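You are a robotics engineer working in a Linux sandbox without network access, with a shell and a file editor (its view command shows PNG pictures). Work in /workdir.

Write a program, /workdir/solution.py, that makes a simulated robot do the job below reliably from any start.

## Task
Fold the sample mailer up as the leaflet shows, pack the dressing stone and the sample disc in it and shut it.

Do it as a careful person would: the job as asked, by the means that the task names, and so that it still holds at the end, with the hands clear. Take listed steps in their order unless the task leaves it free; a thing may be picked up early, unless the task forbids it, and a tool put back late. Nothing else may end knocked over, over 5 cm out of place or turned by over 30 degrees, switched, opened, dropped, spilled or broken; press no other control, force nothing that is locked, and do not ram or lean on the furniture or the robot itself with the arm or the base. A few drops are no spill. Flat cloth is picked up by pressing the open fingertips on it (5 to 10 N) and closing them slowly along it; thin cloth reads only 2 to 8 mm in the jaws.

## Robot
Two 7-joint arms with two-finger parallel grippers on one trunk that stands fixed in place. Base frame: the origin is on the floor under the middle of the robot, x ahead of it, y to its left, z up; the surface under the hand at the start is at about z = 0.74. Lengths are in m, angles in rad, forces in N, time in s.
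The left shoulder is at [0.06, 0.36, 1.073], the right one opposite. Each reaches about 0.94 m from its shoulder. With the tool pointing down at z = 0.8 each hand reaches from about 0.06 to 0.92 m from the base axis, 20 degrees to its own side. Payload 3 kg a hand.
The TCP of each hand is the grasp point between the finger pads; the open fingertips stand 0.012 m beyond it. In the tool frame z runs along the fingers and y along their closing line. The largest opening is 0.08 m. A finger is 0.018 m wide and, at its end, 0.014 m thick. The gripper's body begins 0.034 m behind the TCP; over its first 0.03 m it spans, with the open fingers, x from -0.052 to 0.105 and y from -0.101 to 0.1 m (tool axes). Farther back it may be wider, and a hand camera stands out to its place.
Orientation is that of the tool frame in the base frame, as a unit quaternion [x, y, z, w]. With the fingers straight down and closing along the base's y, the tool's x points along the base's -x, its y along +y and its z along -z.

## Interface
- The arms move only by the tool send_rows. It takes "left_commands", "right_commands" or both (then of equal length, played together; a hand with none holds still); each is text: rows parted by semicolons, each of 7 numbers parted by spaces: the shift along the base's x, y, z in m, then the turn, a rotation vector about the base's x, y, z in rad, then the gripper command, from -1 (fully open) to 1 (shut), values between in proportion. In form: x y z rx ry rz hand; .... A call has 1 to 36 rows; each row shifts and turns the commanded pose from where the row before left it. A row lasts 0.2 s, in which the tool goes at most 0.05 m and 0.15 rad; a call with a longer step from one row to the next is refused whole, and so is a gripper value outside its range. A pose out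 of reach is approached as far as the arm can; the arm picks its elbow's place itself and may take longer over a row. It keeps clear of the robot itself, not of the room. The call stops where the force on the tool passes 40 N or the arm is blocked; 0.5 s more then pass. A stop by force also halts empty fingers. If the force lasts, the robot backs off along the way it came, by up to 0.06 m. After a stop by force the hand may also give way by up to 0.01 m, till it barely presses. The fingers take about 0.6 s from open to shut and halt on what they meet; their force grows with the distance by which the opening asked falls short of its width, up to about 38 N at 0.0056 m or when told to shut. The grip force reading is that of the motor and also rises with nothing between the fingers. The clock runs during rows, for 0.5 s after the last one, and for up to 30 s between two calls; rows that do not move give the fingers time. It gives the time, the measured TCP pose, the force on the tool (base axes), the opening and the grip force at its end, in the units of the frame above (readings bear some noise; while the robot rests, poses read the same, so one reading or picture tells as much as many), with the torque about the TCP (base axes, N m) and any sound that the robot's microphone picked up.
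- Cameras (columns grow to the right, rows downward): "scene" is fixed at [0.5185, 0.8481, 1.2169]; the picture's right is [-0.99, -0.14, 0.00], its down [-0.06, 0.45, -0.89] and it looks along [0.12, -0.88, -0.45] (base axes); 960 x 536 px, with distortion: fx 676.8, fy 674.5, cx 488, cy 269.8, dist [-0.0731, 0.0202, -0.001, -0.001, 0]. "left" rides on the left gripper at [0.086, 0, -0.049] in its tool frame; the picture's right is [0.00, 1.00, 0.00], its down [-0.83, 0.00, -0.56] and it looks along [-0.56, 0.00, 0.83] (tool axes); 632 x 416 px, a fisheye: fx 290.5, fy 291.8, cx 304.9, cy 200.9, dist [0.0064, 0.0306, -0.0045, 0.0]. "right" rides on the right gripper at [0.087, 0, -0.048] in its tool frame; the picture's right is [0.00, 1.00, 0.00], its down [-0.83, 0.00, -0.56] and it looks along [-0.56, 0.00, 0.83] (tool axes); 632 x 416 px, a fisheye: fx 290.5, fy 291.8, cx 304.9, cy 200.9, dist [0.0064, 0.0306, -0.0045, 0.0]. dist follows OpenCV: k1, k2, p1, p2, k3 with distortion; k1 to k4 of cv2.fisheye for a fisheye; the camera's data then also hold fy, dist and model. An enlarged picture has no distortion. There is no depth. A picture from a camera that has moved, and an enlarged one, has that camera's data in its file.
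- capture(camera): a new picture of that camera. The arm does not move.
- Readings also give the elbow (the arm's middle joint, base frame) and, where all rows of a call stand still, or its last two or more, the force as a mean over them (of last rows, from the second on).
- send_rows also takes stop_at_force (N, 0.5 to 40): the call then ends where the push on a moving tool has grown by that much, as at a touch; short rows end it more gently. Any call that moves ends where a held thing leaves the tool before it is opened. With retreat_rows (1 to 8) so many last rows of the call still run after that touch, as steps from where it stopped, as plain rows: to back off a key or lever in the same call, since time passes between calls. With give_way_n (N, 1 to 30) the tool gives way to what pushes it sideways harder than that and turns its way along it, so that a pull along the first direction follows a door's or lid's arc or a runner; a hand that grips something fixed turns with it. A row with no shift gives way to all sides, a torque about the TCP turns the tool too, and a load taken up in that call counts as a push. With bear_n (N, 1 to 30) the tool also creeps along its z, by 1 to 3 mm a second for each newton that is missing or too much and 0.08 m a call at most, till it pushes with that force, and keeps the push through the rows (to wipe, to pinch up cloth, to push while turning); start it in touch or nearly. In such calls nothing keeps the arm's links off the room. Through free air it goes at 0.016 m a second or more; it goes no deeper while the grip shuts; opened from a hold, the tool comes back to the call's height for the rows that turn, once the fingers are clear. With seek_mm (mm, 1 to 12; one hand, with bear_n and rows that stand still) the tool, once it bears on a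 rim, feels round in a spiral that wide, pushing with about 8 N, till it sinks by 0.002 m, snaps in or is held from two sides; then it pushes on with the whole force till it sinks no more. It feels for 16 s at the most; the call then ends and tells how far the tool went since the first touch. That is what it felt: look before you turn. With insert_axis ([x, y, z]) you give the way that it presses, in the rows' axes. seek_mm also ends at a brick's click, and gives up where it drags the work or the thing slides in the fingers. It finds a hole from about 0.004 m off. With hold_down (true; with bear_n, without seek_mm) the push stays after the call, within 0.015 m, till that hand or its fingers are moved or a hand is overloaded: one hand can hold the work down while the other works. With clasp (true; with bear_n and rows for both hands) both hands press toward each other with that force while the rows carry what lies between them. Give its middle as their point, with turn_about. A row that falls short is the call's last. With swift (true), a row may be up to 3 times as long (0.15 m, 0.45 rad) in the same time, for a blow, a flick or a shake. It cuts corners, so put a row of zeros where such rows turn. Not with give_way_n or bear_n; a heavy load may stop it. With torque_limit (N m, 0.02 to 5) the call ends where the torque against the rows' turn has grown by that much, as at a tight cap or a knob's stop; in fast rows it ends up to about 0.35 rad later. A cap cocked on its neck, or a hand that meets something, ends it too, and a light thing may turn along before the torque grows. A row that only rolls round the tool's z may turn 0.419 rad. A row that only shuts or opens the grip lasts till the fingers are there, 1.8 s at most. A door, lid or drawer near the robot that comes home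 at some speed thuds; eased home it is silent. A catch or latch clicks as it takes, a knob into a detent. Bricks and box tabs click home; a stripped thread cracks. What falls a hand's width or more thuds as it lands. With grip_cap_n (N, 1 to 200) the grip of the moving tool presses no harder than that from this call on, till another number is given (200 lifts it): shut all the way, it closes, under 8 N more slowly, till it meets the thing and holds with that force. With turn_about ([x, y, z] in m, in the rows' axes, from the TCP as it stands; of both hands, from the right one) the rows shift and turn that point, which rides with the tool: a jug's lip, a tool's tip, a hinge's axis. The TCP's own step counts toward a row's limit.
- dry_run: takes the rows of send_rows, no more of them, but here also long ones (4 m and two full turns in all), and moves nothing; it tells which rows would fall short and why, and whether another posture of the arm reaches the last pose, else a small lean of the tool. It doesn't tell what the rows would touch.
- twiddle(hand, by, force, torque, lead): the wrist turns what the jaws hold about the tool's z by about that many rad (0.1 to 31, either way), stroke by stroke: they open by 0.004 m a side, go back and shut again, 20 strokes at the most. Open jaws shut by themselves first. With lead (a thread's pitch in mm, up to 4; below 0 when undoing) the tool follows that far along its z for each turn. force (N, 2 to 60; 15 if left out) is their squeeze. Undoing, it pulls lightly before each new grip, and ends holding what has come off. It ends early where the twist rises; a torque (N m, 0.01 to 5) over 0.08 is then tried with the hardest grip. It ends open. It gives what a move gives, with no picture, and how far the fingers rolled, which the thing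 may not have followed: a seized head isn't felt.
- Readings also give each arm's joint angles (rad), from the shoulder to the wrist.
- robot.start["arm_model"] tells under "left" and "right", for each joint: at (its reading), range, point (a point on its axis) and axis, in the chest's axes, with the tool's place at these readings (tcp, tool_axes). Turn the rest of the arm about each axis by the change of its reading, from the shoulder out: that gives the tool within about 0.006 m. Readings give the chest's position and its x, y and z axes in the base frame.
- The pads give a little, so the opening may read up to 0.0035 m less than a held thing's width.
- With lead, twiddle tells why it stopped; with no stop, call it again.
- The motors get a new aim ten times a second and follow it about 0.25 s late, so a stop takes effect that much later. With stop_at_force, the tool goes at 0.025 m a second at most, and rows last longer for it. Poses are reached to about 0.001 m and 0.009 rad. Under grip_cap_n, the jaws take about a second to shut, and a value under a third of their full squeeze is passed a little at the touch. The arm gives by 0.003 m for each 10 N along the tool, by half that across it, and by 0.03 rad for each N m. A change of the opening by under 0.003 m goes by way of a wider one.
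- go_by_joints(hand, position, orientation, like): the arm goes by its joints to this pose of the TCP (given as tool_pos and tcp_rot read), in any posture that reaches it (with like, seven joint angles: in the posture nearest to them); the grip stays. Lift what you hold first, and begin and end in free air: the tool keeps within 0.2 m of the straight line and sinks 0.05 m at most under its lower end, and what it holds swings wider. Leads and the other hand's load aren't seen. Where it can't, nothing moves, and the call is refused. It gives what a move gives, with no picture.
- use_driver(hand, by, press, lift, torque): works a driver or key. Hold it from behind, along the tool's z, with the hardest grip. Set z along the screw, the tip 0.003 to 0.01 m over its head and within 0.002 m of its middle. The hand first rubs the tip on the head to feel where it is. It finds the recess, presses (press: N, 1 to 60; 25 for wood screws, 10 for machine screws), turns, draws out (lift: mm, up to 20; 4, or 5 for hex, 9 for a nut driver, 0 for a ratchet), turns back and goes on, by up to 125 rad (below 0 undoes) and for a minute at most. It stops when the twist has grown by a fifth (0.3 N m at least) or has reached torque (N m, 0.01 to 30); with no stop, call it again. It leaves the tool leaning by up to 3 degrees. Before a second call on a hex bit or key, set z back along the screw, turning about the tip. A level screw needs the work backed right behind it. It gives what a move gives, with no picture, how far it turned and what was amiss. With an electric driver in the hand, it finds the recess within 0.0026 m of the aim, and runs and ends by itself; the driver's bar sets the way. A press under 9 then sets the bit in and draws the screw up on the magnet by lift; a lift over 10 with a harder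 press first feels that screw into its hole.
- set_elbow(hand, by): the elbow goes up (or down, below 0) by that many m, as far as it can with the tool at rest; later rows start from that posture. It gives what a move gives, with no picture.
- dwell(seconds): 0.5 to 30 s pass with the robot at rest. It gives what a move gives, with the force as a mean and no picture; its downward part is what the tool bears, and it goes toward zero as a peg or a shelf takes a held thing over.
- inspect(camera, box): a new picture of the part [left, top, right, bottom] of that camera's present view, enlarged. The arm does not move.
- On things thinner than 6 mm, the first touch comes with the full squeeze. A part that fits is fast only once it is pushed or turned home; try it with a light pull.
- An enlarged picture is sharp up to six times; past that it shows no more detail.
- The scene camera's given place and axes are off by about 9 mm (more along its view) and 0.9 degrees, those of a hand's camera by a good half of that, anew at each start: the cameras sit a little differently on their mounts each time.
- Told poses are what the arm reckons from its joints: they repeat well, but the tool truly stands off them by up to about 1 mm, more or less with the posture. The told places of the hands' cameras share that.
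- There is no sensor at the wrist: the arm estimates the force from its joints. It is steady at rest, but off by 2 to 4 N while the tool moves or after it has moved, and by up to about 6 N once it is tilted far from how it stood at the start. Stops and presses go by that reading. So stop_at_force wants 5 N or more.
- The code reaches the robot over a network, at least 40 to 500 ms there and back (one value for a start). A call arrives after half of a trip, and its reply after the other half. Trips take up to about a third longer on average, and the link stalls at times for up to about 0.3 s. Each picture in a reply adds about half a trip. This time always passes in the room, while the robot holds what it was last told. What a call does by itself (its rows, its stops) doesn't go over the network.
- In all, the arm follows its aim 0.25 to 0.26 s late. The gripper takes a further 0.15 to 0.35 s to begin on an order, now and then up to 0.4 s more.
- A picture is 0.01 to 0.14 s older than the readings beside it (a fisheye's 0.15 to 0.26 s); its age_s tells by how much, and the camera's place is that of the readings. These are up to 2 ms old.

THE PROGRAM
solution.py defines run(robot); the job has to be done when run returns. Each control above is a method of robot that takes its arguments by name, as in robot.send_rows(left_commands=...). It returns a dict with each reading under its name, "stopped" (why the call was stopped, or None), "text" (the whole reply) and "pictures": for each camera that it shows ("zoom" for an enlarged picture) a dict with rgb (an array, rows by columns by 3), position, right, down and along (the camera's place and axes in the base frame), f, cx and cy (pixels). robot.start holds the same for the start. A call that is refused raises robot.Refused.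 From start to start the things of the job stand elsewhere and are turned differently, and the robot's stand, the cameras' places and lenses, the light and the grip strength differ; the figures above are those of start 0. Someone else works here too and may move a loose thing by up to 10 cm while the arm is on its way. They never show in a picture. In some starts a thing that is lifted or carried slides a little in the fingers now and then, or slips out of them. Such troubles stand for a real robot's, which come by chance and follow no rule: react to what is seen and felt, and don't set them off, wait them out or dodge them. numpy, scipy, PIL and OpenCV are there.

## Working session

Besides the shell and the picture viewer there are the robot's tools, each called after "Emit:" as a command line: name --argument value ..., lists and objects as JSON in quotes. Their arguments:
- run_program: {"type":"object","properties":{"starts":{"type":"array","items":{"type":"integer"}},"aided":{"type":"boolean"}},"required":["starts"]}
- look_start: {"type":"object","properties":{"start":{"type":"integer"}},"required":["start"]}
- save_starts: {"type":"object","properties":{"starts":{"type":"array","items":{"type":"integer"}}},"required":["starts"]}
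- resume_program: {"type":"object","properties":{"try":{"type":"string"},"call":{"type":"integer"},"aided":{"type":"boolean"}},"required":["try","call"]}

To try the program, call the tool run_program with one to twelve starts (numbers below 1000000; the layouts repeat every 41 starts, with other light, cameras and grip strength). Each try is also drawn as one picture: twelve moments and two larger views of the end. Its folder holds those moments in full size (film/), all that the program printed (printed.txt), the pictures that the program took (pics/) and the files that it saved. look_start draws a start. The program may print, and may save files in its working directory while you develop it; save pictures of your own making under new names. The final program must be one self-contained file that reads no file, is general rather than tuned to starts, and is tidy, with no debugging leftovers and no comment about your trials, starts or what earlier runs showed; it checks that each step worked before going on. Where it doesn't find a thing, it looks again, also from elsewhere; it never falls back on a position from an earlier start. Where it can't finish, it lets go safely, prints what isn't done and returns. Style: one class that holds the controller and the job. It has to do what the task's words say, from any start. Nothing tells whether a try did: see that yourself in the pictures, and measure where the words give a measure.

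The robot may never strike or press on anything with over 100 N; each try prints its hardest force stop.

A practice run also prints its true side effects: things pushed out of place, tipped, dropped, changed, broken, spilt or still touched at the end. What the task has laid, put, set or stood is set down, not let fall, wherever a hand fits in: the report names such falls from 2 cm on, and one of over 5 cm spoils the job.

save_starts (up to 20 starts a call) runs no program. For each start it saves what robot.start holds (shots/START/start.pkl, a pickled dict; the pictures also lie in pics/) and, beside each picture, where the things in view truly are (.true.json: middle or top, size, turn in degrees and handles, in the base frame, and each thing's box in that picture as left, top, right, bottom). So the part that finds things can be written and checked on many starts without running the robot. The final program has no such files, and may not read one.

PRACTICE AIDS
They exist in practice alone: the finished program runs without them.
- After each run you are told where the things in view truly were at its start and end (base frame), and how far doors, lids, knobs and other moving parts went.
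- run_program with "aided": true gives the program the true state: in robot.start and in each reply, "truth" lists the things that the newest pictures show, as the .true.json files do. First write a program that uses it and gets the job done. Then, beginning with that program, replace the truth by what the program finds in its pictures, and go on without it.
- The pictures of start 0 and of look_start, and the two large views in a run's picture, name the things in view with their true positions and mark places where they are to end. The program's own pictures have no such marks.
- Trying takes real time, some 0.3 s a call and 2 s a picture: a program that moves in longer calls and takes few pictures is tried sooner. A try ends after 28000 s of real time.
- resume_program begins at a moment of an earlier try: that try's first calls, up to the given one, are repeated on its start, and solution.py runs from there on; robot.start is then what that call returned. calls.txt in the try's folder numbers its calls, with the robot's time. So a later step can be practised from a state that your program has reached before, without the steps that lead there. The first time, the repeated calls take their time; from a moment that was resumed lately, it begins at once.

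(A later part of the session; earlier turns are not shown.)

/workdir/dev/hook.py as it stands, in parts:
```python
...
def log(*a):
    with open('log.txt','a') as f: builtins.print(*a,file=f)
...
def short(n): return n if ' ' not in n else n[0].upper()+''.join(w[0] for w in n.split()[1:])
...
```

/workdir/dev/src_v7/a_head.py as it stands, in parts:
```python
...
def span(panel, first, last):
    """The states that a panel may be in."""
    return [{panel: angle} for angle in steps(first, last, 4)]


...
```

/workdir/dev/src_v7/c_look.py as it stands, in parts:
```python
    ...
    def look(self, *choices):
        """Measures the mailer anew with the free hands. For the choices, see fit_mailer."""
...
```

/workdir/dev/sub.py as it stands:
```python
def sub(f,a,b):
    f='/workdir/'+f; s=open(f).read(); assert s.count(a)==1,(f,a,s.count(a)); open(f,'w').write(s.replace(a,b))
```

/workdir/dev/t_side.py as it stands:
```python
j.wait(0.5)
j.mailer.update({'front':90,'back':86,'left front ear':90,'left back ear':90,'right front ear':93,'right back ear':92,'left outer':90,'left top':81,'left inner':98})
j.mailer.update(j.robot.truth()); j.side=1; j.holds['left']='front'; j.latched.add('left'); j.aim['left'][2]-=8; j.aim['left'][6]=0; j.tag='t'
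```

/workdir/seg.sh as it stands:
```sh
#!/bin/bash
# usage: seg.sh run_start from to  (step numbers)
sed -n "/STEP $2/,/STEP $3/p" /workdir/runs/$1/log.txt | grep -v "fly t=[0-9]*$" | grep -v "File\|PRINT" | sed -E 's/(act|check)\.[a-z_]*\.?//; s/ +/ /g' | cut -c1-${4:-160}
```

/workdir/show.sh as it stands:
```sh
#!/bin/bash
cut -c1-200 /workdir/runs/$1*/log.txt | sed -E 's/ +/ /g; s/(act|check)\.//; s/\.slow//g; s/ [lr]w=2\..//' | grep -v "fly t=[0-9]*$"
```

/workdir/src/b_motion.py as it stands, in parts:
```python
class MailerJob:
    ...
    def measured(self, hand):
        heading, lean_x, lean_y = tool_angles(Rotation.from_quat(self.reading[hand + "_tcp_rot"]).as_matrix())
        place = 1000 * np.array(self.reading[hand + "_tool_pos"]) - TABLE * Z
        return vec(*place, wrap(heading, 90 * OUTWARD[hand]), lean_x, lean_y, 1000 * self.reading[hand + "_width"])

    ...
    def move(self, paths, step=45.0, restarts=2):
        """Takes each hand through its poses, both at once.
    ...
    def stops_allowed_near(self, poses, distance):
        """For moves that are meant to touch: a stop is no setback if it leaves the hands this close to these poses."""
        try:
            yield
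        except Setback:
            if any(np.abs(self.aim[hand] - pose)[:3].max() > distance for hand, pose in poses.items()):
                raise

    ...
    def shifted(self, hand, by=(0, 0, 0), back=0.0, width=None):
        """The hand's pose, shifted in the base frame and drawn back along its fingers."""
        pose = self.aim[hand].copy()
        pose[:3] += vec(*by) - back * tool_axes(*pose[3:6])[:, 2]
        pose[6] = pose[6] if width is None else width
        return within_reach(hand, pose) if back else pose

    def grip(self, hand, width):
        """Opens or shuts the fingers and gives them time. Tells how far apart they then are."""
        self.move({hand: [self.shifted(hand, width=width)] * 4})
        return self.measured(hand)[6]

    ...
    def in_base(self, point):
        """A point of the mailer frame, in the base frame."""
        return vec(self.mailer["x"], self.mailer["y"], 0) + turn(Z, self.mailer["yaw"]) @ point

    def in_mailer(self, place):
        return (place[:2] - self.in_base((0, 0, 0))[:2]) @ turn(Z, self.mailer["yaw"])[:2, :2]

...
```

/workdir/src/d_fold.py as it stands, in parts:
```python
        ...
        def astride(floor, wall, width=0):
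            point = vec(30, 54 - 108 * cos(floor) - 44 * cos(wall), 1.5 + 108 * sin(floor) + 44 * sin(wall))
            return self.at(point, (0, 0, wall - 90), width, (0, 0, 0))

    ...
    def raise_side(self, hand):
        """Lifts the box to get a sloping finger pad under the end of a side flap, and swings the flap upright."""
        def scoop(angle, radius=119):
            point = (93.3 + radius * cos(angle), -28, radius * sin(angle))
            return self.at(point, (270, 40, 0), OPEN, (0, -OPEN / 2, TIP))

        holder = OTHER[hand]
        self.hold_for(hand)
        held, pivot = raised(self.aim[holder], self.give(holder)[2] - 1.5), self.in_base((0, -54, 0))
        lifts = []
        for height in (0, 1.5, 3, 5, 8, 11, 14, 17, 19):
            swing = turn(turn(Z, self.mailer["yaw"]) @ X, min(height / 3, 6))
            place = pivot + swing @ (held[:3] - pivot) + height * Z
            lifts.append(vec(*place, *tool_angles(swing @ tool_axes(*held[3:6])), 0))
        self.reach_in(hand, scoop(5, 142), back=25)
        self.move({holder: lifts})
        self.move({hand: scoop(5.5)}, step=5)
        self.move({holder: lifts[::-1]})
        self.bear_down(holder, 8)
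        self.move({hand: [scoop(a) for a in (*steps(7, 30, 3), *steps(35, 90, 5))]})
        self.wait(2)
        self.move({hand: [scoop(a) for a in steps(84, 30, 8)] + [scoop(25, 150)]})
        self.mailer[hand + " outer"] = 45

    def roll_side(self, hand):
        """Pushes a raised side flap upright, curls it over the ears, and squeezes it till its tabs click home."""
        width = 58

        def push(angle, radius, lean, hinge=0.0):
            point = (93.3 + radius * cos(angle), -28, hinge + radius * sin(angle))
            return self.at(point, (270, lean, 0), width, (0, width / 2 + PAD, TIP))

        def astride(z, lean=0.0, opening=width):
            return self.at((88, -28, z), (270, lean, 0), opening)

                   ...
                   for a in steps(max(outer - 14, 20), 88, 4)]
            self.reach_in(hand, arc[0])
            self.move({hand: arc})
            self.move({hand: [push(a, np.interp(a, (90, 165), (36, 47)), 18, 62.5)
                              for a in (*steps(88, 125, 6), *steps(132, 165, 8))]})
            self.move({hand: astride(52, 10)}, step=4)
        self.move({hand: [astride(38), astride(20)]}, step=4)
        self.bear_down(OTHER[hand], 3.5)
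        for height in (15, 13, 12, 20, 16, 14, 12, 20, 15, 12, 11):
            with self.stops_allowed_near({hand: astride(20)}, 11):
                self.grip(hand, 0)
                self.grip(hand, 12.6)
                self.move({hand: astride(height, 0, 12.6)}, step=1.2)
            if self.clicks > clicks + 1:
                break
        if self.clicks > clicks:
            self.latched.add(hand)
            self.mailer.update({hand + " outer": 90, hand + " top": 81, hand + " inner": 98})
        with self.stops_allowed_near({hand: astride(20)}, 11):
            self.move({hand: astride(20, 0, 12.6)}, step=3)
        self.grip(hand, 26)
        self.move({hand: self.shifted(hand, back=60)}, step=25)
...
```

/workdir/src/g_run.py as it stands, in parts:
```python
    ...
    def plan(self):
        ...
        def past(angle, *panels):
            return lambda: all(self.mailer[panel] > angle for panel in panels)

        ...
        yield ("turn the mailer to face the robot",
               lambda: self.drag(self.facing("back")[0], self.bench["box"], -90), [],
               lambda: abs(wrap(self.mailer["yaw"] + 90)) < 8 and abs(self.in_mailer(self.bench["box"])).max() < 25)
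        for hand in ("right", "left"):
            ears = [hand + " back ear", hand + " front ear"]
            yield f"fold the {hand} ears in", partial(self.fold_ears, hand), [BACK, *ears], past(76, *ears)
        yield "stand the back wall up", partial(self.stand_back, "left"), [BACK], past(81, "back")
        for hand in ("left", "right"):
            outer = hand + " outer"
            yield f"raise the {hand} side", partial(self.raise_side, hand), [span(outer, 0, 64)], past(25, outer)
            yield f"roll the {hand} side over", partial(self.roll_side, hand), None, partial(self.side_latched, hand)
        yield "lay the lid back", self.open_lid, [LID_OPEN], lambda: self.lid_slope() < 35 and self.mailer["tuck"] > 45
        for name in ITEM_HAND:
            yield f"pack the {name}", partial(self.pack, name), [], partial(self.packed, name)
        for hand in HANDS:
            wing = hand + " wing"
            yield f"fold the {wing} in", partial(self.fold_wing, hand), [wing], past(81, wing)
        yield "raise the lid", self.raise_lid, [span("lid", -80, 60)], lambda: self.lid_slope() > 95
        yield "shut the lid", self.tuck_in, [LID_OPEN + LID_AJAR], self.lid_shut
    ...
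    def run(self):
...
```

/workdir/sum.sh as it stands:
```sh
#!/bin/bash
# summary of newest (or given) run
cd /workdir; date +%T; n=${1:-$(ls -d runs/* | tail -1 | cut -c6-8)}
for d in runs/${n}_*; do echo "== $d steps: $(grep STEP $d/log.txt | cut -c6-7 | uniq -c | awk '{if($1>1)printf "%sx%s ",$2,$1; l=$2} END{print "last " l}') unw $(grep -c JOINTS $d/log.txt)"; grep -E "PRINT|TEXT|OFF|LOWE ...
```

```bash
cd /workdir; ./sum.sh 086 | cut -c1-200; for r in runs/086*; do echo == $r; grep -E "^LOOK.*raise(left|right)" $r/log.txt | sed -E 's/ +/ /g' | cut -c1-130; sed -n '/STEP 10/,/STEP 14/p' $r/log.txt | grep -E "roll_side(.grip)? " | grep -oE " [LR]t=[0-9]+| [LR]i=[0-9]+|click|w=9\.[0-9]" | tr -d '\n'; echo; done
```

```text
04:36:48
== runs/086_start187 steps: last 20 unw 4
PRINT The mailer is folded, packed and shut.
== runs/086_start190 steps: last 20 unw 3
PRINT The mailer is folded, packed and shut.
== runs/086_start193 steps: 01x2 last 20 unw 2
PRINT Setback: the item slipped out of the fingers
#24 withdraw t=47 TEXT ['stopped in row 1 (right hand): the held thing left the tool; the commanded pose is now the measured one']
PRINT The mailer is folded, packed and shut.
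== runs/086_start196 steps: last 20 unw 3
#69 act.crease_walls.tip_floor t=134 TEXT ['stopped in row 2 (right hand): the force on the tool passed its limit at 40 N 
PRINT The mailer is folded, packed and shut.
== runs/086_start200 steps: last 20 unw 2
PRINT The mailer is folded, packed and shut.
== runs/086_start201 steps: last 20 unw 3
PRINT The mailer is folded, packed and shut.
== runs/086_start187
LOOK16 10raiseleftside 0.005 #206 [446.8 -1. -89.7] d=[-1.7 -0.1] -0.1 lid=2/1
LOOK18 12raiserightside 0.006 #260 [447. -1.1 -90.3] d=[-0.3 -0.1] 0.2 Lt=81/91 Li=98/88
 Lt=3 Lt=69 Li=10 Lt=91 Lt=98 Li=48 Lt=70 Li=110w=9.0w=9.0w=9.6w=9.6 Lt=91 Li=88clickclick Rt=3 Rt=68 Ri=10 Rt=92 Rt=98 Ri=50 Rt=69 Ri=111w=9.0 Ri=108 Rt=71 Ri=104 Ri=109w=9.0 Rt=69 Rt=72w=9.0 Rt=75 Ri=104 Rt=89 Ri=92clickclick
== runs/086_start190
LOOK15 10raiseleftside 0.005 #212 [563.5 -0.3 -89.6] d=[-1.3 -1.3] -0.4 back=79/85 lid=14/1 tuck=-9/0
LOOK17 12raiserightside 0.007 #262 [563.6 -0.8 -91.5] d=[-0.1 -0.7] 0.2 tuck=-2/0
 Lt=3 Li=10 Lt=69 Lt=91 Li=46 Lt=99 Li=111 Lt=69w=9.0 Li=101 Lt=72 Li=108 Lt=69 Li=101 Lt=78 Li=97 Lt=82clickclick Rt=3 Rt=70 Ri=11 Rt=91 Rt=99 Ri=48 Rt=70 Ri=110w=9.0 Rt=75 Ri=105w=9.0 Ri=103 Rt=85 Ri=96clickclick
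== runs/086_start193
LOOK17 10raiseleftside 0.010 #227 [571.7 -6.7 -87.9] d=[-4.3 -5.2] -2.5 front=86/90 back=81/85 lid=7/1 tuck=4/0 Lo=42/43
LOOK19 12raiserightside 0.011 #295 [568.3 -1.1 -90.6] d=[ 1.9 -0.6] -0.1 Lt=81/86 Li=98/94
 Lt=4 Li=3 Lt=71 Li=10 Lt=90 Lt=99 Li=43 Lt=70 Li=110w=9.4 Lt=72 Li=100 Li=110w=9.4 Lt=77 Li=92 Li=94 Lt=76 Lt=73 Li=99 Lt=70 Li=110w=9.4 Lt=69 Li=108 Li=110w=9.4 Li=107 Li=110w=9.4 Li=107 Li=110 Lt=87 Li=94clickclick Rt=3 Ri=11 Rt=70 Rt=93 Ri=46 Rt=99 Ri=110 Rt=70w=9.0 Ri=102 Ri=107 Ri=109w=9.0 Ri=90 Rt=90clickclick
== runs/086_start196
LOOK15 10raiseleftside 0.006 #216 [564.8 -0.1 -88.9] d=[-1.4 -0.3] -0.2 back=77/84 lid=12/1 tuck=-7/1
LOOK17 12raiserightside 0.014 #268 [567.2 1.1 -89.5] d=[ 0.7 -1.3] 0.1 Lt=81/84 Li=98/95
 Lt=3 Li=10 Lt=68 Lt=93 Li=48 Lt=99 Li=109 Lt=71w=9.0 Li=106 Lt=74w=9.0 Li=95 Lt=85clickclick Rt=3 Rt=69 Ri=11 Rt=91 Rt=99 Ri=47 Rt=70 Ri=110w=9.0 Ri=104 Ri=109w=9.0 Rt=76 Ri=104w=9.0 Rt=87 Ri=94clickclick
== runs/086_start200
LOOK15 10raiseleftside 0.006 #212 [552.3 -3.1 -89.7] d=[-2.2 -0.6] -0.4 back=79/84 lid=11/1 tuck=-6/0
LOOK17 12raiserightside 0.009 #259 [551.3 -1.4 -90.7] d=[0.6 0.4] -0.1 tuck=-5/0
 Lt=3 Li=11 Lt=69 Lt=91 Li=45 Lt=99 Li=97 Lt=74 Li=100 Lt=80clickclick Rt=3 Rt=68 Ri=11 Rt=91 Rt=99 Ri=48 Rt=74 Ri=96 Rt=80 Ri=99clickclick
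== runs/086_start201
LOOK15 10raiseleftside 0.011 #213 [564. -4. -88.9] d=[-1.3 -1.7] -0.8 back=83/84 tuck=7/0
LOOK17 12raiserightside 0.008 #261 [563.5 -2.5 -89.5] d=[1.6 0.2] -0.5 back=79/85 lid=12/1 tuck=-7/0 Lt=81/85 Li=98/95
 Lt=3 Lt=69 Li=10 Lt=91 Lt=94 Li=51 Lt=70 Li=110w=9.0 Li=108 Li=106 Li=109w=9.0 Lt=85 Li=95clickclick Rt=3 Ri=11 Rt=69 Rt=92 Ri=48 Rt=99 Ri=110 Rt=70w=9.0 Ri=104 Rt=77w=9.2 Ri=102 Ri=97 Rt=82clickclick
```

```bash
cd /workdir && grep -h "^LOOK.*09stand" runs/086*/log.txt | sed -E 's/ +/ /g' | cut -c1-120; ./seg.sh 086_start187 13 14 150 | sed -E 's/ lw=2\..//; s/\|l e=[^|]*//' | tail -n +5; ./seg.sh 086_start200 13 14 150 | sed -E 's/ lw=2\..//; s/\|l e=[^|]*//' | tail -n +13
```

```text
LOOK15 09standbackwallu 0.006 #190 [447.2 0.5 -89.8] d=[-0.6 0.1] 0.0 back=87/90 lid=7/2 tuck=-3/0
LOOK14 09standbackwallu 0.006 #196 [563.8 1.4 -90.3] d=[-0.7 -1.2] 0.1 back=89/89
LOOK16 09standbackwallu 0.009 #211 [567.4 -2.4 -90.3] d=[-0.6 -0.7] -0.0 back=88/89
LOOK14 09standbackwallu 0.006 #200 [564.4 1.3 -88.9] d=[-0.2 -0.3] 0.1 back=88/88 lid=4/1 tuck=-7/1
LOOK14 09standbackwallu 0.007 #196 [552.8 -1.2 -89.9] d=[-0.3 -0.7] -0.2 back=88/88 lid=4/1 tuck=-3/0
LOOK14 09standbackwallu 0.008 #197 [563.7 -2.2 -89.6] d=[ 0.2 -1. ] -0.0 back=88/89
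#265 t=570 Ro=87 Rt=3 d=[-0.4 0.4] 0.1 
#266 t=574 Ro=90 Rt=68 Ri=10 d=[-0.7 0.9] 0.2 
#267 t=575 Rt=92 d=[-0.7 0.9] 0.2 
#268 t=577 Rbe=90 Ro=89 Rt=98 Ri=50 d=[-0.4 1. ] 0.3 
#269 bear_down t=579 Rfe=90 d=[-0.5 0.7] 0.3 
#270 grip t=581 Rt=69 Ri=111 d=[-0.4 0.4] 0.5 |r e=[2.1 0.6 2.3] F=[ 5 -3 8] rw=9.0
#271 grip t=582 Ri=108 d=[-0.3 0.5] 0.5 
#272 t=585 Rt=71 Ri=104 d=[-0.4 0.5] 0.5 |r e=[0.4 0.6 4.4] F=[ 2 -2 12]
#273 grip t=586 Ri=109 d=[-1.1 0.7] 0.5 |r e=[1.6 1. 4.7] F=[ 5 -2 14] rw=9.0
#274 grip t=588 d=[-1.1 0.6] 0.4 
#275 t=589 Rt=69 d=[-1. 0.7] 0.5 |r e=[1. 0.8 6.4] F=[ 6 -6 18]
#276 grip t=591 Rt=72 d=[-1.1 0.8] 0.4 |r e=[1.5 0.9 6.4] F=[ 6 -3 18] rw=9.0
#277 grip t=593 Rt=75 Ri=104 d=[-1.1 0.7] 0.4 
#278 t=593 Rt=89 Ri=92 d=[-1.1 0.9] 0.3 |r e=[0.1 0.7 5.4] F=[ 2 -4 15] TEXT ['heard: click, click']
#279 t=594 d=[-1.1 0.9] 0.4 
#280 grip t=596 d=[-1.1 0.9] 0.3 
#281 t=597 d=[-1.1 0.9] 0.3 
LOOK19 13rollrightsideo 0.009 #287 [446.9 0.6 -90.2] d=[0.6 1. ] 0.3 back=83/86 lid=5/1 Rt=81/88 Ri=98/92 Lt=81/91 Li=98/88
JOINTS right 609.4 [0.365, -0.297, -0.288, 2.468, -0.106, 0.956, -0.634] None [-0.2 -0.2 0.1]
STEP 14laylidback #289
#272 t=604 d=[-0.2 1.1] -0.0 lw=3.0
#273 grip t=605 d=[-0.1 1.1] -0.0 lw=3.0
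#274 t=607 d=[0. 1.1] 0.0 lw=3.0
LOOK18 13rollrightsideo 0.014 #280 [552.2 -2.3 -90.5] d=[-0.9 0. ] -0.1
STEP 14laylidback #280
```

```bash
cd /workdir && cat dev/t_side.py - <<'E' | ./mk.sh
def st(tag): log(tag,'w=%.2f'%j.measured('right')[6],'z=%.1f'%(j.measured('right')[2]-12),{short(k):j.robot.q.get(k) for k in('right outer','right top','right inner')},j.reading['right_grasp_force'],j.clicks)
for w in (14,10.5,9.7,9,8.3,7.5,6):
    j.grip('right',w); st(w)
    if j.clicks>1: break
E
```

```text
(no output)
```

Emit:
resume_program --try "086_start187" --call 269 --aided true

```text
start 187: the program ran to its end; ended at 584 s after 4 calls; force stops 0; side effects: sample box front is still touched; sample box right side is still touched; picture: runs/087_start187/film.png
truly, at the start (base frame, m): sample mailer middle [0.503, -0.196, 0.741], turned 6.0 degrees; dressing stone middle [0.552, -0.452, 0.748], turned 147.0 degrees; sample mailer inside top [0.503, -0.192, 0.743], turned 6.0 degrees; sample disc middle [0.61, 0.074, 0.748], turned -94.0 degrees; sample mailer right lid wing middle [0.589, -0.018, 0.741], turned to 0.0 degrees (shut 90.0, open 0.0); sample mailer tuck flap middle [0.476, 0.049, 0.741], turned to -0.0 degrees (shut 90.0, open 0.0); sample mailer lid middle [0.485, -0.029, 0.741], turned to -0.0 degrees (shut 90.0, open 0.0); sample mailer left front ear middle [0.399, -0.291, 0.741], turned to -0.0 degrees (shut 90.0, open 0.0); sample mailer right back ear middle [0.607, -0.101, 0.741], turned to 0.0 degrees (shut 90.0, open 0.0); sample mailer front wall middle [0.512, -0.279, 0.741], turned to 0.0 degrees (shut 90.0, open 0.0); sample mailer back wall middle [0.494, -0.112, 0.741], turned to -0.0 degrees (shut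 90.0, open 0.0); sample mailer left outer wall middle [0.38, -0.209, 0.741], turned to -0.0 degrees (shut 90.0, open 0.0); sample mailer left wall top middle [0.346, -0.213, 0.741], turned to -0.0 degrees (shut 90.0, open 0.0); sample mailer left inner wall middle [0.313, -0.217, 0.741], turned to -0.0 degrees (shut 90.0, open 0.0); sample mailer left lid wing middle [0.381, -0.04, 0.741], turned to 0.0 degrees (shut 90.0, open 0.0); sample mailer right outer wall middle [0.626, -0.182, 0.741], turned to -0.0 degrees (shut 90.0, open 0.0)
truly, at the end (base frame, m): sample mailer middle [0.448, 0.001, 0.742], turned -90.0 degrees; dressing stone middle [0.552, -0.452, 0.748], turned 147.0 degrees; sample mailer inside top [0.452, 0.001, 0.743], turned -90.0 degrees; sample disc middle [0.674, 0.462, 0.748], turned -91.0 degrees; sample mailer right front ear middle [0.418, -0.09, 0.771], turned to 89.8 degrees (shut 90.0, open 0.0); sample mailer right inner wall middle [0.448, -0.085, 0.774], turned to 99.5 degrees (shut 90.0, open 0.0); sample mailer right outer wall middle [0.448, -0.093, 0.772], turned to 90.3 degrees (shut 90.0, open 0.0); sample mailer right wall top middle [0.448, -0.089, 0.803], turned to 79.8 degrees (shut 90.0, open 0.0); sample mailer left front ear middle [0.417, 0.091, 0.771], turned to 89.5 degrees (shut 90.0, open 0.0); sample mailer front wall middle [0.393, 0.0, 0.772], turned to 89.5 degrees (shut 90.0, open 0.0); sample mailer right back ear middle [0.481, -0.089, 0.772], turned to 89.8 degrees (shut 90.0, open 0.0); sample mailer left wall top middle [0.447, 0.091, 0.803], turned to 91.0 degrees (shut 90.0, open 0.0); sample mailer left inner wall middle [0.447, 0.087, 0.772], turned to 88.3 degrees (shut 90.0, open 0.0); sample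 mailer left outer wall middle [0.447, 0.094, 0.772], turned to 89.5 degrees (shut 90.0, open 0.0); sample mailer left back ear middle [0.48, 0.091, 0.772], turned to 89.5 degrees (shut 90.0, open 0.0); sample mailer right lid wing middle [0.51, -0.104, 0.855], turned to 0.0 degrees (shut 90.0, open 0.0)
truly, parts that move: sample mailer right lid wing turns from 90 (shut) to 0 (open) degrees: 0 at the start, 0 to 0 on the way, 0 at the end; sample mailer tuck flap turns from 90 (shut) to 0 (open) degrees: -0 at the start, -0 to 0.6 on the way, 0.5 at the end; sample mailer lid turns from 90 (shut) to 0 (open) degrees: -0 at the start, -0.1 to 1.5 on the way, 0.9 at the end; sample mailer left front ear turns from 90 (shut) to 0 (open) degrees: -0 at the start, -26 to 162.9 on the way, 89.5 at the end; sample mailer right back ear turns from 90 (shut) to 0 (open) degrees: 0 at the start, -35.4 to 162.3 on the way, 89.8 at the end; sample mailer front wall turns from 90 (shut) to 0 (open) degrees: 0 at the start, -3.3 to 147.4 on the way, 89.5 at the end; sample mailer back wall turns from 90 (shut) to 0 (open) degrees: -0 at the start, -0 to 149.9 on the way, 85.9 at the end; sample mailer left outer wall turns from 90 (shut) to 0 (open) degrees: -0 at the start, -0.7 to 90.6 on the way, 89.5 at the end
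```

```bash
cd /workdir && ./show.sh 087 | grep -v '^#'
```

```text
14 w=17.40 z=21.9 {'Ro': 89.9, 'Rt': 77.5, 'Ri': 91.0} 12.8 0
10.5 w=10.50 z=21.3 {'Ro': 90.3, 'Rt': 79.8, 'Ri': 99.5} 1.4 2
```

```bash
cd /workdir && python3 - <<'E'
exec(open('dev/sub.py').read())
sub('src/d_fold.py','''        for height in (15, 13, 12, 20, 16, 14, 12, 20, 15, 12, 11):
            with self.stops_allowed_near({hand: astride(20)}, 11):
                self.grip(hand, 0)
                self.grip(hand, 12.6)
                self.move({hand: astride(height, 0, 12.6)}, step=1.2)
''','''        for height, opening in 3 * ((20, 10.3), (16, 10.3), (16, 9.2), (14, 7), (14, 0), (13, 12.6),
                                    (12, 0), (12, 12.6), (11, 10), (20, 16)):
            with self.stops_allowed_near({hand: astride(20)}, 11):
                self.move({hand: [astride(height, 0, opening)] * 4}, step=1.2)
''')
sub('src/d_fold.py','''        self.mailer[hand + " outer"] = 45

''','''        self.mailer[hand + " outer"] = 45

    def side_raised(self, hand):
        """Whether the flap is seen to stay up. A box that is still held keeps the place measured by both hands."""
        outer, before = hand + " outer", self.mailer
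        self.look(span(outer, 0, 64))
        if self.holds:
            self.mailer = {**before, outer: self.mailer[outer]}
        return self.mailer[outer] > 25

''')
sub('src/g_run.py','''            outer = hand + " outer"
            yield f"raise the {hand} side", partial(self.raise_side, hand), [span(outer, 0, 64)], past(25, outer)
''','''            yield f"raise the {hand} side", partial(self.raise_side, hand), None, partial(self.side_raised, hand)
''')
E
grep -n "def fit_mailer" -A32 src/a_sight.py
```

```text
177:def fit_mailer(views, mailer, choices):
178-    """The state of the mailer that suits the pictures best, near the given one.
179-
180-    Each choice lists the states that some panels may be in, or names a small panel that may be at any angle.
181-    """
182-    listed = [choice for choice in choices if isinstance(choice, list)]
183-    for stride in (8, 2):
184-        for states in listed:
185-            mailer = max(({**mailer, **state} for state in states), key=lambda state: overlap(views, state))
186-        mailer = climb(views, mailer, {"x": stride, "y": stride, "yaw": stride / 2}, 2)
187-    panels = {"front", "back", "lid", "tuck", *(name for states in listed for name in states[0])}
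188-    mailer = refine(views, mailer, {"x": 5, "y": 5, "yaw": 2, **dict.fromkeys(sorted(panels), 1.5)})[0]
189-    for panel in (choice for choice in choices if isinstance(choice, str)):
190-        mailer[panel] = max(range(-20, 125, 3), key=lambda angle: rim_contrast(views, {**mailer, panel: angle}, panel))
191-    return mailer
192-
193-
194-def rim_contrast(views, mailer, panel):
195-    """How plainly the pictures show edges round a panel, even against other card."""
196-    points, total = rims(mailer)[0][RIM_OF[panel]], 0
197-    for view in views:
198-        pixels = project(view, points)
199-        along = np.roll(pixels, -1, 0) - pixels
200-        across = along @ ((0, 1), (-1, 0)) / (np.linalg.norm(along, axis=1, keepdims=True) + 1e-9)
201-        comb = pixels[:, None] + np.arange(-2, 3)[:, None] * across[:, None]
202-        profile = sum(sample(view["light"], comb + part * along[:, None]) for part in (0.1, 0.37, 0.63, 0.9)) / 4
203-        total += np.tanh(np.ptp(profile, axis=1) / 0.15).mean()
204-    return total / len(views)
205-
206-
207-def find_mailer(views, mailer):
208-    """Searches the whole table for a mailer that is folded like the given one."""
209-    card = sum(sample(view["card"], project(view, MAP)) for view in views)
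```

```bash
cd /workdir && python3 - <<'E'
exec(open('dev/sub.py').read())
sub('src/d_fold.py','''        """Whether the flap is seen to stay up. A box that is still held keeps the place measured by both hands."""
        outer, before = hand + " outer", self.mailer
        self.look(span(outer, 0, 64))
        if self.holds:
''','''        """Whether the flap stays up. It hides much of the box, whose place is kept unless it has plainly shifted."""
        outer, before, place = hand + " outer", self.mailer, self.in_base((0, 0, 0))
        self.look(span(outer, 0, 64))
        if self.holds and np.linalg.norm(self.in_mailer(place)) < 8:
''')
E
./mk.sh <<'E'
j.limit=4; j.run()
E
```

```text
(no output)
```

Emit:
run_program --starts '[193,202,203,204,205,206]' --aided true

```text
start 193: the program ran to its end; ended at 958 s after 460 calls; force stops 0; side effects: none; picture: runs/088_start193/film.png
truly, at the start (base frame, m): sample mailer middle [0.655, -0.153, 0.741], turned 128.0 degrees; dressing stone middle [0.824, -0.355, 0.748], turned -138.0 degrees; sample mailer inside top [0.652, -0.155, 0.743], turned 128.0 degrees; sample disc middle [0.666, 0.231, 0.748], turned -96.0 degrees; sample mailer right front ear middle [0.651, -0.012, 0.741], turned to -0.0 degrees (shut 90.0, open 0.0); sample mailer right inner wall middle [0.538, -0.002, 0.741], turned to 0.0 degrees (shut 90.0, open 0.0); sample mailer right wall top middle [0.558, -0.028, 0.741], turned to 0.0 degrees (shut 90.0, open 0.0); sample mailer right outer wall middle [0.579, -0.055, 0.741], turned to -0.0 degrees (shut 90.0, open 0.0); sample mailer front wall middle [0.721, -0.101, 0.741], turned to 0.0 degrees (shut 90.0, open 0.0); sample mailer right back ear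 middle [0.52, -0.114, 0.741], turned to 0.0 degrees (shut 90.0, open 0.0)
truly, at the end (base frame, m): sample mailer middle [0.576, 0.002, 0.741], turned -90.0 degrees; sample mailer left wall top middle [0.576, 0.092, 0.803], turned to 87.5 degrees (shut 90.0, open 0.0); sample mailer right wall top middle [0.577, -0.088, 0.803], turned to 86.5 degrees (shut 90.0, open 0.0); sample mailer left outer wall middle [0.576, 0.096, 0.772], turned to 89.5 degrees (shut 90.0, open 0.0); sample mailer right outer wall middle [0.577, -0.092, 0.772], turned to 89.6 degrees (shut 90.0, open 0.0); sample mailer left lid wing middle [0.576, 0.082, 0.78], turned to 95.1 degrees (shut 90.0, open 0.0); sample mailer right lid wing middle [0.577, -0.079, 0.78], turned to 93.1 degrees (shut 90.0, open 0.0); sample mailer right inner wall middle [0.577, -0.084, 0.773], turned to 92.8 degrees (shut 90.0, open 0.0); sample mailer lid middle [0.577, 0.002, 0.802], turned to 89.5 degrees (shut 90.0, open 0.0); sample mailer tuck flap middle [0.525, 0.002, 0.775], turned to 90.2 degrees (shut 90.0, open 0.0); sample mailer front wall middle [0.522, 0.002, 0.772], turned to 89.3 degrees (shut 90.0, open 0.0)
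truly, parts that move: sample mailer right front ear turns from 90 (shut) to 0 (open) degrees: -0 at the start, -23.5 to 160.6 on the way, 89.5 at the end; sample mailer right inner wall turns from 90 (shut) to 0 (open) degrees: 0 at the start, 0 to 109.5 on the way, 92.8 at the end; sample mailer right wall top turns from 90 (shut) to 0 (open) degrees: 0 at the start, -0.3 to 98.9 on the way, 86.5 at the end; sample mailer right outer wall turns from 90 (shut) to 0 (open) degrees: -0 at the start, -0.6 to 90.5 on the way, 89.6 at the end; sample mailer front wall turns from 90 (shut) to 0 (open) degrees: 0 at the start, -1.7 to 146.6 on the way, 89.3 at the end; sample mailer right back ear turns from 90 (shut) to 0 (open) degrees: 0 at the start, -28 to 157.4 on the way, 89.5 at the end; sample mailer lid turns from 90 (shut) to 0 (open) degrees: -0 at the start, -109.9 to 89.5 on the way, 89.5 at the end; sample mailer back wall turns from 90 (shut) to 0 (open) degrees: -0 at the start, -0 to 148.2 on the way, 91 at the end

start 202: the program ran to its end; ended at 1016 s after 423 calls; force stops 0; side effects: none; picture: runs/088_start202/film.png
truly, at the start (base frame, m): sample mailer middle [0.618, 0.157, 0.741], turned -121.0 degrees; dressing stone middle [0.512, -0.169, 0.748], turned -120.0 degrees; sample mailer inside top [0.621, 0.155, 0.743], turned -121.0 degrees; sample disc middle [0.587, 0.377, 0.748], turned -72.0 degrees; sample mailer front wall middle [0.546, 0.2, 0.741], turned to 0.0 degrees (shut 90.0, open 0.0); sample mailer right inner wall middle [0.519, -0.007, 0.741], turned to 0.0 degrees (shut 90.0, open 0.0); sample mailer right back ear middle [0.63, 0.017, 0.741], turned to 0.0 degrees (shut 90.0, open 0.0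); sample mailer right wall top middle [0.536, 0.022, 0.741], turned to 0.0 degrees (shut 90.0, open 0.0); sample mailer right lid wing middle [0.707, -0.019, 0.741], turned to 0.0 degrees (shut 90.0, open 0.0); sample mailer left front ear middle [0.605, 0.297, 0.741], turned to -0.0 degrees (shut 90.0, open 0.0); sample mailer right front ear middle [0.488, 0.103, 0.741], turned to -0.0 degrees (shut 90.0, open 0.0); sample mailer right outer wall middle [0.554, 0.051, 0.741], turned to -0.0 degrees (shut 90.0, open 0.0); sample mailer left outer wall middle [0.682, 0.263, 0.741], turned to -0.0 degrees (shut 90.0, open 0.0); sample mailer left wall top middle [0.699, 0.292, 0.741], turned to 0.0 degrees (shut 90.0, open 0.0); sample mailer back wall middle [0.69, 0.113, 0.741], turned to -0.0 degrees (shut 90.0, open 0.0); sample mailer lid middle [0.761, 0.07, 0.741], turned to -0.0 degrees (shut 90.0, open 0.0)
truly, at the end (base frame, m): sample mailer right wall top middle [0.571, -0.095, 0.803], turned to 81.6 degrees (shut 90.0, open 0.0); sample mailer left wall top middle [0.568, 0.086, 0.803], turned to 82.7 degrees (shut 90.0, open 0.0); sample mailer right outer wall middle [0.571, -0.098, 0.772], turned to 89.6 degrees (shut 90.0, open 0.0); sample mailer right inner wall middle [0.57, -0.091, 0.774], turned to 97.7 degrees (shut 90.0, open 0.0); sample mailer left outer wall middle [0.568, 0.089, 0.772], turned to 89.6 degrees (shut 90.0, open 0.0); sample mailer left lid wing middle [0.568, 0.076, 0.78], turned to 95.4 degrees (shut 90.0, open 0.0); sample mailer lid middle [0.57, -0.004, 0.802], turned to 89.4 degrees (shut 90.0, open 0.0); sample mailer tuck flap middle [0.518, -0.005, 0.774], turned to 90.2 degrees (shut 90.0, open 0.0); sample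 mailer front wall middle [0.515, -0.005, 0.772], turned to 89.1 degrees (shut 90.0, open 0.0)
truly, parts that move: sample mailer front wall turns from 90 (shut) to 0 (open) degrees: 0 at the start, -2.9 to 146.8 on the way, 89.1 at the end; sample mailer right inner wall turns from 90 (shut) to 0 (open) degrees: 0 at the start, 0 to 107.6 on the way, 97.7 at the end; sample mailer right back ear turns from 90 (shut) to 0 (open) degrees: 0 at the start, -27.8 to 157.5 on the way, 89.5 at the end; sample mailer right wall top turns from 90 (shut) to 0 (open) degrees: 0 at the start, -0.2 to 95.3 on the way, 81.6 at the end; sample mailer right lid wing turns from 90 (shut) to 0 (open) degrees: 0 at the start, 0 to 161.4 on the way, 94.7 at the end; sample mailer left front ear turns from 90 (shut) to 0 (open) degrees: -0 at the start, -24.3 to 159 on the way, 89.5 at the end; sample mailer right front ear turns from 90 (shut) to 0 (open) degrees: -0 at the start, -24.3 to 159.2 on the way, 89.5 at the end; sample mailer right outer wall turns from 90 (shut) to 0 (open) degrees: -0 at the start, -0.6 to 90.5 on the way, 89.6 at the end

start 203: the program ran to its end; ended at 1111 s after 434 calls; force stops 0; side effects: none; picture: runs/088_start203/film.png
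truly, at the start (base frame, m): sample mailer middle [0.59, -0.091, 0.741], turned -4.0 degrees; dressing stone middle [0.665, -0.387, 0.748], turned -81.0 degrees; sample mailer inside top [0.59, -0.087, 0.743], turned -4.0 degrees; sample disc middle [0.472, 0.307, 0.748], turned 31.0 degrees; sample mailer tuck flap middle [0.607, 0.155, 0.741], turned to -0.0 degrees (shut 90.0, open 0.0); sample mailer left lid wing middle [0.498, 0.084, 0.741], turned to 0.0 degrees (shut 90.0, open 0.0); sample mailer lid middle [0.602, 0.076, 0.741], turned to -0.0 degrees (shut 90.0, open 0.0); sample mailer right lid wing middle [0.706, 0.07, 0.741], turned to 0.0 degrees (shut 90.0, open 0.0); sample mailer back wall middle [0.596, -0.006, 0.741], turned to -0.0 degrees (shut 90.0, open 0.0); sample mailer left back ear middle [0.482, 0.0, 0.741], turned to 0.0 degrees (shut 90.0, open 0.0); sample mailer front wall middle [0.584, -0.175, 0.741], turned to 0.0 degrees (shut 90.0, open 0.0); sample mailer right front ear middle [0.698, -0.181, 0.741], turned to -0.0 degrees (shut 90.0, open 0.0); sample mailer right back ear middle [0.709, -0.016, 0.741], turned to 0.0 degrees (shut 90.0, open 0.0); sample mailer left front ear middle [0.471, -0.166, 0.741], turned to -0.0 degrees (shut 90.0, open 0.0); sample mailer right outer wall middle [0.714, -0.099, 0.741], turned to -0.0 degrees (shut 90.0, open 0.0); sample mailer left outer wall middle [0.466, -0.082, 0.741], turned to -0.0 degrees (shut 90.0, open 0.0)
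truly, at the end (base frame, m): sample mailer left wall top middle [0.569, 0.095, 0.803], turned to 85.3 degrees (shut 90.0, open 0.0); sample mailer right wall top middle [0.565, -0.086, 0.803], turned to 87.9 degrees (shut 90.0, open 0.0); sample mailer left outer wall middle [0.569, 0.098, 0.772], turned to 89.6 degrees (shut 90.0, open 0.0); sample mailer right outer wall middle [0.565, -0.089, 0.772], turned to 89.5 degrees (shut 90.0, open 0.0); sample mailer right inner wall middle [0.565, -0.082, 0.773], turned to 91.4 degrees (shut 90.0, open 0.0); sample mailer lid middle [0.568, 0.004, 0.801], turned to 90.5 degrees (shut 90.0, open 0.0); sample mailer front wall middle [0.513, 0.006, 0.772], turned to 89.3 degrees (shut 90.0, open 0.0)
truly, parts that move: sample mailer tuck flap turns from 90 (shut) to 0 (open) degrees: -0 at the start, -3.6 to 111.1 on the way, 89.1 at the end; sample mailer left lid wing turns from 90 (shut) to 0 (open) degrees: 0 at the start, 0 to 164.1 on the way, 95.6 at the end; sample mailer lid turns from 90 (shut) to 0 (open) degrees: -0 at the start, -109.4 to 90.5 on the way, 90.5 at the end; sample mailer right lid wing turns from 90 (shut) to 0 (open) degrees: 0 at the start, 0 to 160.5 on the way, 94 at the end; sample mailer back wall turns from 90 (shut) to 0 (open) degrees: -0 at the start, -0 to 148.8 on the way, 91 at the end; sample mailer left back ear turns from 90 (shut) to 0 (open) degrees: 0 at the start, -30.4 to 160.9 on the way, 89.5 at the end; sample mailer front wall turns from 90 (shut) to 0 (open) degrees: 0 at the start, -2.5 to 147.1 on the way, 89.3 at the end; sample mailer right front ear turns from 90 (shut) to 0 (open) degrees: -0 at the start, -24.9 to 160.2 on the way, 89.5 at the end

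start 204: the program ran to its end; ended at 1011 s after 447 calls; force stops 0; side effects: none; picture: runs/088_start204/film.png
truly, at the start (base frame, m): sample mailer middle [0.489, -0.029, 0.741], turned -35.0 degrees; dressing stone middle [0.553, -0.291, 0.748], turned -105.0 degrees; sample mailer inside top [0.491, -0.026, 0.743], turned -35.0 degrees; sample disc middle [0.574, 0.265, 0.748], turned -22.0 degrees; sample mailer left lid wing middle [0.5, 0.168, 0.741], turned to 0.0 degrees (shut 90.0, open 0.0); sample mailer tuck flap middle [0.63, 0.173, 0.741], turned to -0.0 degrees (shut 90.0, open 0.0); sample mailer lid middle [0.585, 0.108, 0.741], turned to -0.0 degrees (shut 90.0, open 0.0); sample mailer left back ear middle [0.443, 0.104, 0.741], turned to 0.0 degrees (shut 90.0, open 0.0); sample mailer back wall middle [0.538, 0.04, 0.741], turned to -0.0 degrees (shut 90.0, open 0.0); sample mailer left outer wall middle [0.387, 0.042, 0.741], turned to -0.0 degrees (shut 90.0, open 0.0); sample mailer left wall top middle [0.36, 0.061, 0.741], turned to -0.0 degrees (shut 90.0, open 0.0); sample mailer left inner wall middle [0.332, 0.08, 0.741], turned to -0.0 degrees (shut 90.0, open 0.0); sample mailer right lid wing middle [0.671, 0.049, 0.741], turned to 0.0 degrees (shut 90.0, open 0.0); sample mailer right front ear middle [0.535, -0.162, 0.741], turned to -0.0 degrees (shut 90.0, open 0.0); sample mailer right wall top middle [0.619, -0.119, 0.741], turned to 0.0 degrees (shut 90.0, open 0.0); sample mailer right inner wall middle [0.646, -0.138, 0.741], turned to 0.0 degrees (shut 90.0, open 0.0)
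truly, at the end (base frame, m): sample mailer left wall top middle [0.535, 0.093, 0.803], turned to 81.6 degrees (shut 90.0, open 0.0); sample mailer right wall top middle [0.539, -0.088, 0.803], turned to 88.2 degrees (shut 90.0, open 0.0); sample mailer left outer wall middle [0.535, 0.096, 0.772], turned to 89.6 degrees (shut 90.0, open 0.0); sample mailer right outer wall middle [0.539, -0.091, 0.772], turned to 89.5 degrees (shut 90.0, open 0.0); sample mailer left inner wall middle [0.535, 0.089, 0.774], turned to 97.7 degrees (shut 90.0, open 0.0); sample mailer right lid wing middle [0.539, -0.078, 0.779], turned to 94.8 degrees (shut 90.0, open 0.0); sample mailer right inner wall middle [0.539, -0.084, 0.773], turned to 91.1 degrees (shut 90.0, open 0.0); sample mailer lid middle [0.537, 0.002, 0.801], turned to 90.0 degrees (shut 90.0, open 0.0); sample mailer tuck flap middle [0.486, 0.001, 0.773], turned to 89.6 degrees (shut 90.0, open 0.0); sample mailer front wall middle [0.483, 0.001, 0.772], turned to 89.2 degrees (shut 90.0, open 0.0); sample mailer back wall middle [0.59, 0.003, 0.772], turned to 91.2 degrees (shut 90.0, open 0.0)
truly, parts that move: sample mailer left lid wing turns from 90 (shut) to 0 (open) degrees: 0 at the start, -0.1 to 161.3 on the way, 94.5 at the end; sample mailer tuck flap turns from 90 (shut) to 0 (open) degrees: -0 at the start, -2.1 to 111.4 on the way, 89.6 at the end; sample mailer lid turns from 90 (shut) to 0 (open) degrees: -0 at the start, -109.2 to 90 on the way, 90 at the end; sample mailer left back ear turns from 90 (shut) to 0 (open) degrees: 0 at the start, -33.5 to 161.3 on the way, 89.8 at the end; sample mailer back wall turns from 90 (shut) to 0 (open) degrees: -0 at the start, -0 to 149.5 on the way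, 91.2 at the end; sample mailer left outer wall turns from 90 (shut) to 0 (open) degrees: -0 at the start, -0.4 to 90.6 on the way, 89.6 at the end; sample mailer left wall top turns from 90 (shut) to 0 (open) degrees: -0 at the start, -0.2 to 96 on the way, 81.6 at the end; sample mailer left inner wall turns from 90 (shut) to 0 (open) degrees: -0 at the start, -0.1 to 110.5 on the way, 97.7 at the end

start 205: the program ran to its end; ended at 1037 s after 427 calls; force stops 0; side effects: none; picture: runs/088_start205/film.png
truly, at the start (base frame, m): sample mailer middle [0.592, 0.083, 0.741], turned 55.0 degrees; dressing stone middle [0.617, -0.289, 0.748], turned 44.0 degrees; sample mailer inside top [0.589, 0.086, 0.743], turned 55.0 degrees; sample disc middle [0.618, 0.313, 0.748], turned -31.0 degrees; sample mailer right lid wing middle [0.514, 0.265, 0.741], turned to 0.0 degrees (shut 90.0, open 0.0); sample mailer right back ear middle [0.589, 0.224, 0.741], turned to 0.0 degrees (shut 90.0, open 0.0); sample mailer right inner wall middle [0.702, 0.24, 0.741], turned to 0.0 degrees (shut 90.0, open 0.0); sample mailer left inner wall middle [0.482, -0.073, 0.741], turned to 0.0 degrees (shut 90.0, open 0.0); sample mailer right wall top middle [0.682, 0.212, 0.741], turned to 0.0 degrees (shut 90.0, open 0.0); sample mailer right outer wall middle [0.663, 0.185, 0.741], turned to -0.0 degrees (shut 90.0, open 0.0); sample mailer left wall top middle [0.501, -0.046, 0.741], turned to 0.0 degrees (shut 90.0, open 0.0); sample mailer left front ear middle [0.595, -0.058, 0.741], turned to -0.0 degrees (shut 90.0, open 0.0); sample mailer left outer wall middle [0.521, -0.018, 0.741], turned to -0.0 degrees (shut 90.0, open 0.0);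 sample mailer lid middle [0.455, 0.179, 0.741], turned to -0.0 degrees (shut 90.0, open 0.0); sample mailer back wall middle [0.522, 0.132, 0.741], turned to -0.0 degrees (shut 90.0, open 0.0); sample mailer tuck flap middle [0.39, 0.225, 0.741], turned to -0.0 degrees (shut 90.0, open 0.0)
truly, at the end (base frame, m): sample mailer left wall top middle [0.565, 0.09, 0.803], turned to 80.6 degrees (shut 90.0, open 0.0); sample mailer right wall top middle [0.564, -0.09, 0.803], turned to 80.2 degrees (shut 90.0, open 0.0); sample mailer left outer wall middle [0.565, 0.093, 0.772], turned to 89.6 degrees (shut 90.0, open 0.0); sample mailer right outer wall middle [0.564, -0.094, 0.772], turned to 89.6 degrees (shut 90.0, open 0.0); sample mailer left inner wall middle [0.565, 0.086, 0.774], turned to 98.6 degrees (shut 90.0, open 0.0); sample mailer right inner wall middle [0.564, -0.087, 0.774], turned to 99.0 degrees (shut 90.0, open 0.0); sample mailer right lid wing middle [0.564, -0.08, 0.78], turned to 96.1 degrees (shut 90.0, open 0.0); sample mailer lid middle [0.565, 0.0, 0.802], turned to 89.4 degrees (shut 90.0, open 0.0); sample mailer tuck flap middle [0.513, 0.0, 0.775], turned to 90.2 degrees (shut 90.0, open 0.0); sample mailer front wall middle [0.51, 0.0, 0.772], turned to 89.3 degrees (shut 90.0, open 0.0); sample mailer back wall middle [0.618, -0.001, 0.772], turned to 91.0 degrees (shut 90.0, open 0.0)
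truly, parts that move: sample mailer right lid wing turns from 90 (shut) to 0 (open) degrees: 0 at the start, 0 to 163.7 on the way, 96.1 at the end; sample mailer right back ear turns from 90 (shut) to 0 (open) degrees: 0 at the start, -33.5 to 160.6 on the way, 89.5 at the end; sample mailer right inner wall turns from 90 (shut) to 0 (open) degrees: 0 at the start, 0 to 108.6 on the way, 99 at the end; sample mailer left inner wall turns from 90 (shut) to 0 (open) degrees: 0 at the start, 0 to 106.8 on the way, 98.6 at the end; sample mailer right wall top turns from 90 (shut) to 0 (open) degrees: 0 at the start, 0 to 97.7 on the way, 80.2 at the end; sample mailer right outer wall turns from 90 (shut) to 0 (open) degrees: -0 at the start, -0 to 90.5 on the way, 89.6 at the end; sample mailer left wall top turns from 90 (shut) to 0 (open) degrees: 0 at the start, -0.3 to 97.5 on the way, 80.6 at the end; sample mailer left front ear turns from 90 (shut) to 0 (open) degrees: -0 at the start, -23.7 to 161.2 on the way, 89.5 at the end

start 206: the program ran to its end; ended at 929 s after 429 calls; force stops 0; side effects: none; picture: runs/088_start206/film.png
truly, at the start (base frame, m): sample mailer middle [0.622, 0.028, 0.741], turned 173.0 degrees; dressing stone middle [0.648, -0.346, 0.748], turned -166.0 degrees; sample mailer inside top [0.621, 0.024, 0.743], turned 173.0 degrees; sample disc middle [0.704, 0.242, 0.748], turned -60.0 degrees; sample mailer tuck flap middle [0.592, -0.217, 0.741], turned to -0.0 degrees (shut 90.0, open 0.0); sample mailer lid middle [0.602, -0.138, 0.741], turned to -0.0 degrees (shut 90.0, open 0.0); sample mailer right front ear middle [0.519, 0.124, 0.741], turned to -0.0 degrees (shut 90.0, open 0.0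); sample mailer right lid wing middle [0.498, -0.126, 0.741], turned to 0.0 degrees (shut 90.0, open 0.0); sample mailer left lid wing middle [0.705, -0.151, 0.741], turned to 0.0 degrees (shut 90.0, open 0.0); sample mailer front wall middle [0.632, 0.112, 0.741], turned to 0.0 degrees (shut 90.0, open 0.0); sample mailer right outer wall middle [0.498, 0.043, 0.741], turned to -0.0 degrees (shut 90.0, open 0.0); sample mailer back wall middle [0.611, -0.056, 0.741], turned to -0.0 degrees (shut 90.0, open 0.0); sample mailer right wall top middle [0.465, 0.047, 0.741], turned to 0.0 degrees (shut 90.0, open 0.0); sample mailer right inner wall middle [0.432, 0.051, 0.741], turned to 0.0 degrees (shut 90.0, open 0.0); sample mailer right back ear middle [0.499, -0.041, 0.741], turned to 0.0 degrees (shut 90.0, open 0.0); sample mailer left front ear middle [0.744, 0.097, 0.741], turned to -0.0 degrees (shut 90.0, open 0.0)
truly, at the end (base frame, m): sample mailer right wall top middle [0.562, -0.091, 0.803], turned to 82.3 degrees (shut 90.0, open 0.0); sample mailer left wall top middle [0.565, 0.09, 0.803], turned to 80.6 degrees (shut 90.0, open 0.0); sample mailer right outer wall middle [0.562, -0.094, 0.772], turned to 89.6 degrees (shut 90.0, open 0.0); sample mailer left outer wall middle [0.565, 0.093, 0.772], turned to 89.6 degrees (shut 90.0, open 0.0); sample mailer right inner wall middle [0.562, -0.087, 0.773], turned to 97.0 degrees (shut 90.0, open 0.0); sample mailer lid middle [0.564, 0.0, 0.802], turned to 89.5 degrees (shut 90.0, open 0.0); sample mailer tuck flap middle [0.512, 0.0, 0.774], turned to 90.1 degrees (shut 90.0, open 0.0); sample mailer front wall middle [0.509, 0.0, 0.772], turned to 89.1 degrees (shut 90.0, open 0.0); sample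 mailer back wall middle [0.617, -0.001, 0.772], turned to 91.2 degrees (shut 90.0, open 0.0)
truly, parts that move: sample mailer tuck flap turns from 90 (shut) to 0 (open) degrees: -0 at the start, -3.3 to 111.7 on the way, 90.1 at the end; sample mailer lid turns from 90 (shut) to 0 (open) degrees: -0 at the start, -108.1 to 89.5 on the way, 89.5 at the end; sample mailer right front ear turns from 90 (shut) to 0 (open) degrees: -0 at the start, -24.8 to 158.9 on the way, 89.5 at the end; sample mailer right lid wing turns from 90 (shut) to 0 (open) degrees: 0 at the start, 0 to 161.6 on the way, 94.4 at the end; sample mailer left lid wing turns from 90 (shut) to 0 (open) degrees: 0 at the start, 0 to 161.5 on the way, 94.5 at the end; sample mailer front wall turns from 90 (shut) to 0 (open) degrees: 0 at the start, -2.3 to 147 on the way, 89.1 at the end; sample mailer right outer wall turns from 90 (shut) to 0 (open) degrees: -0 at the start, -0.8 to 90.5 on the way, 89.6 at the end; sample mailer back wall turns from 90 (shut) to 0 (open) degrees: -0 at the start, -0 to 149.1 on the way, 91.2 at the end
```

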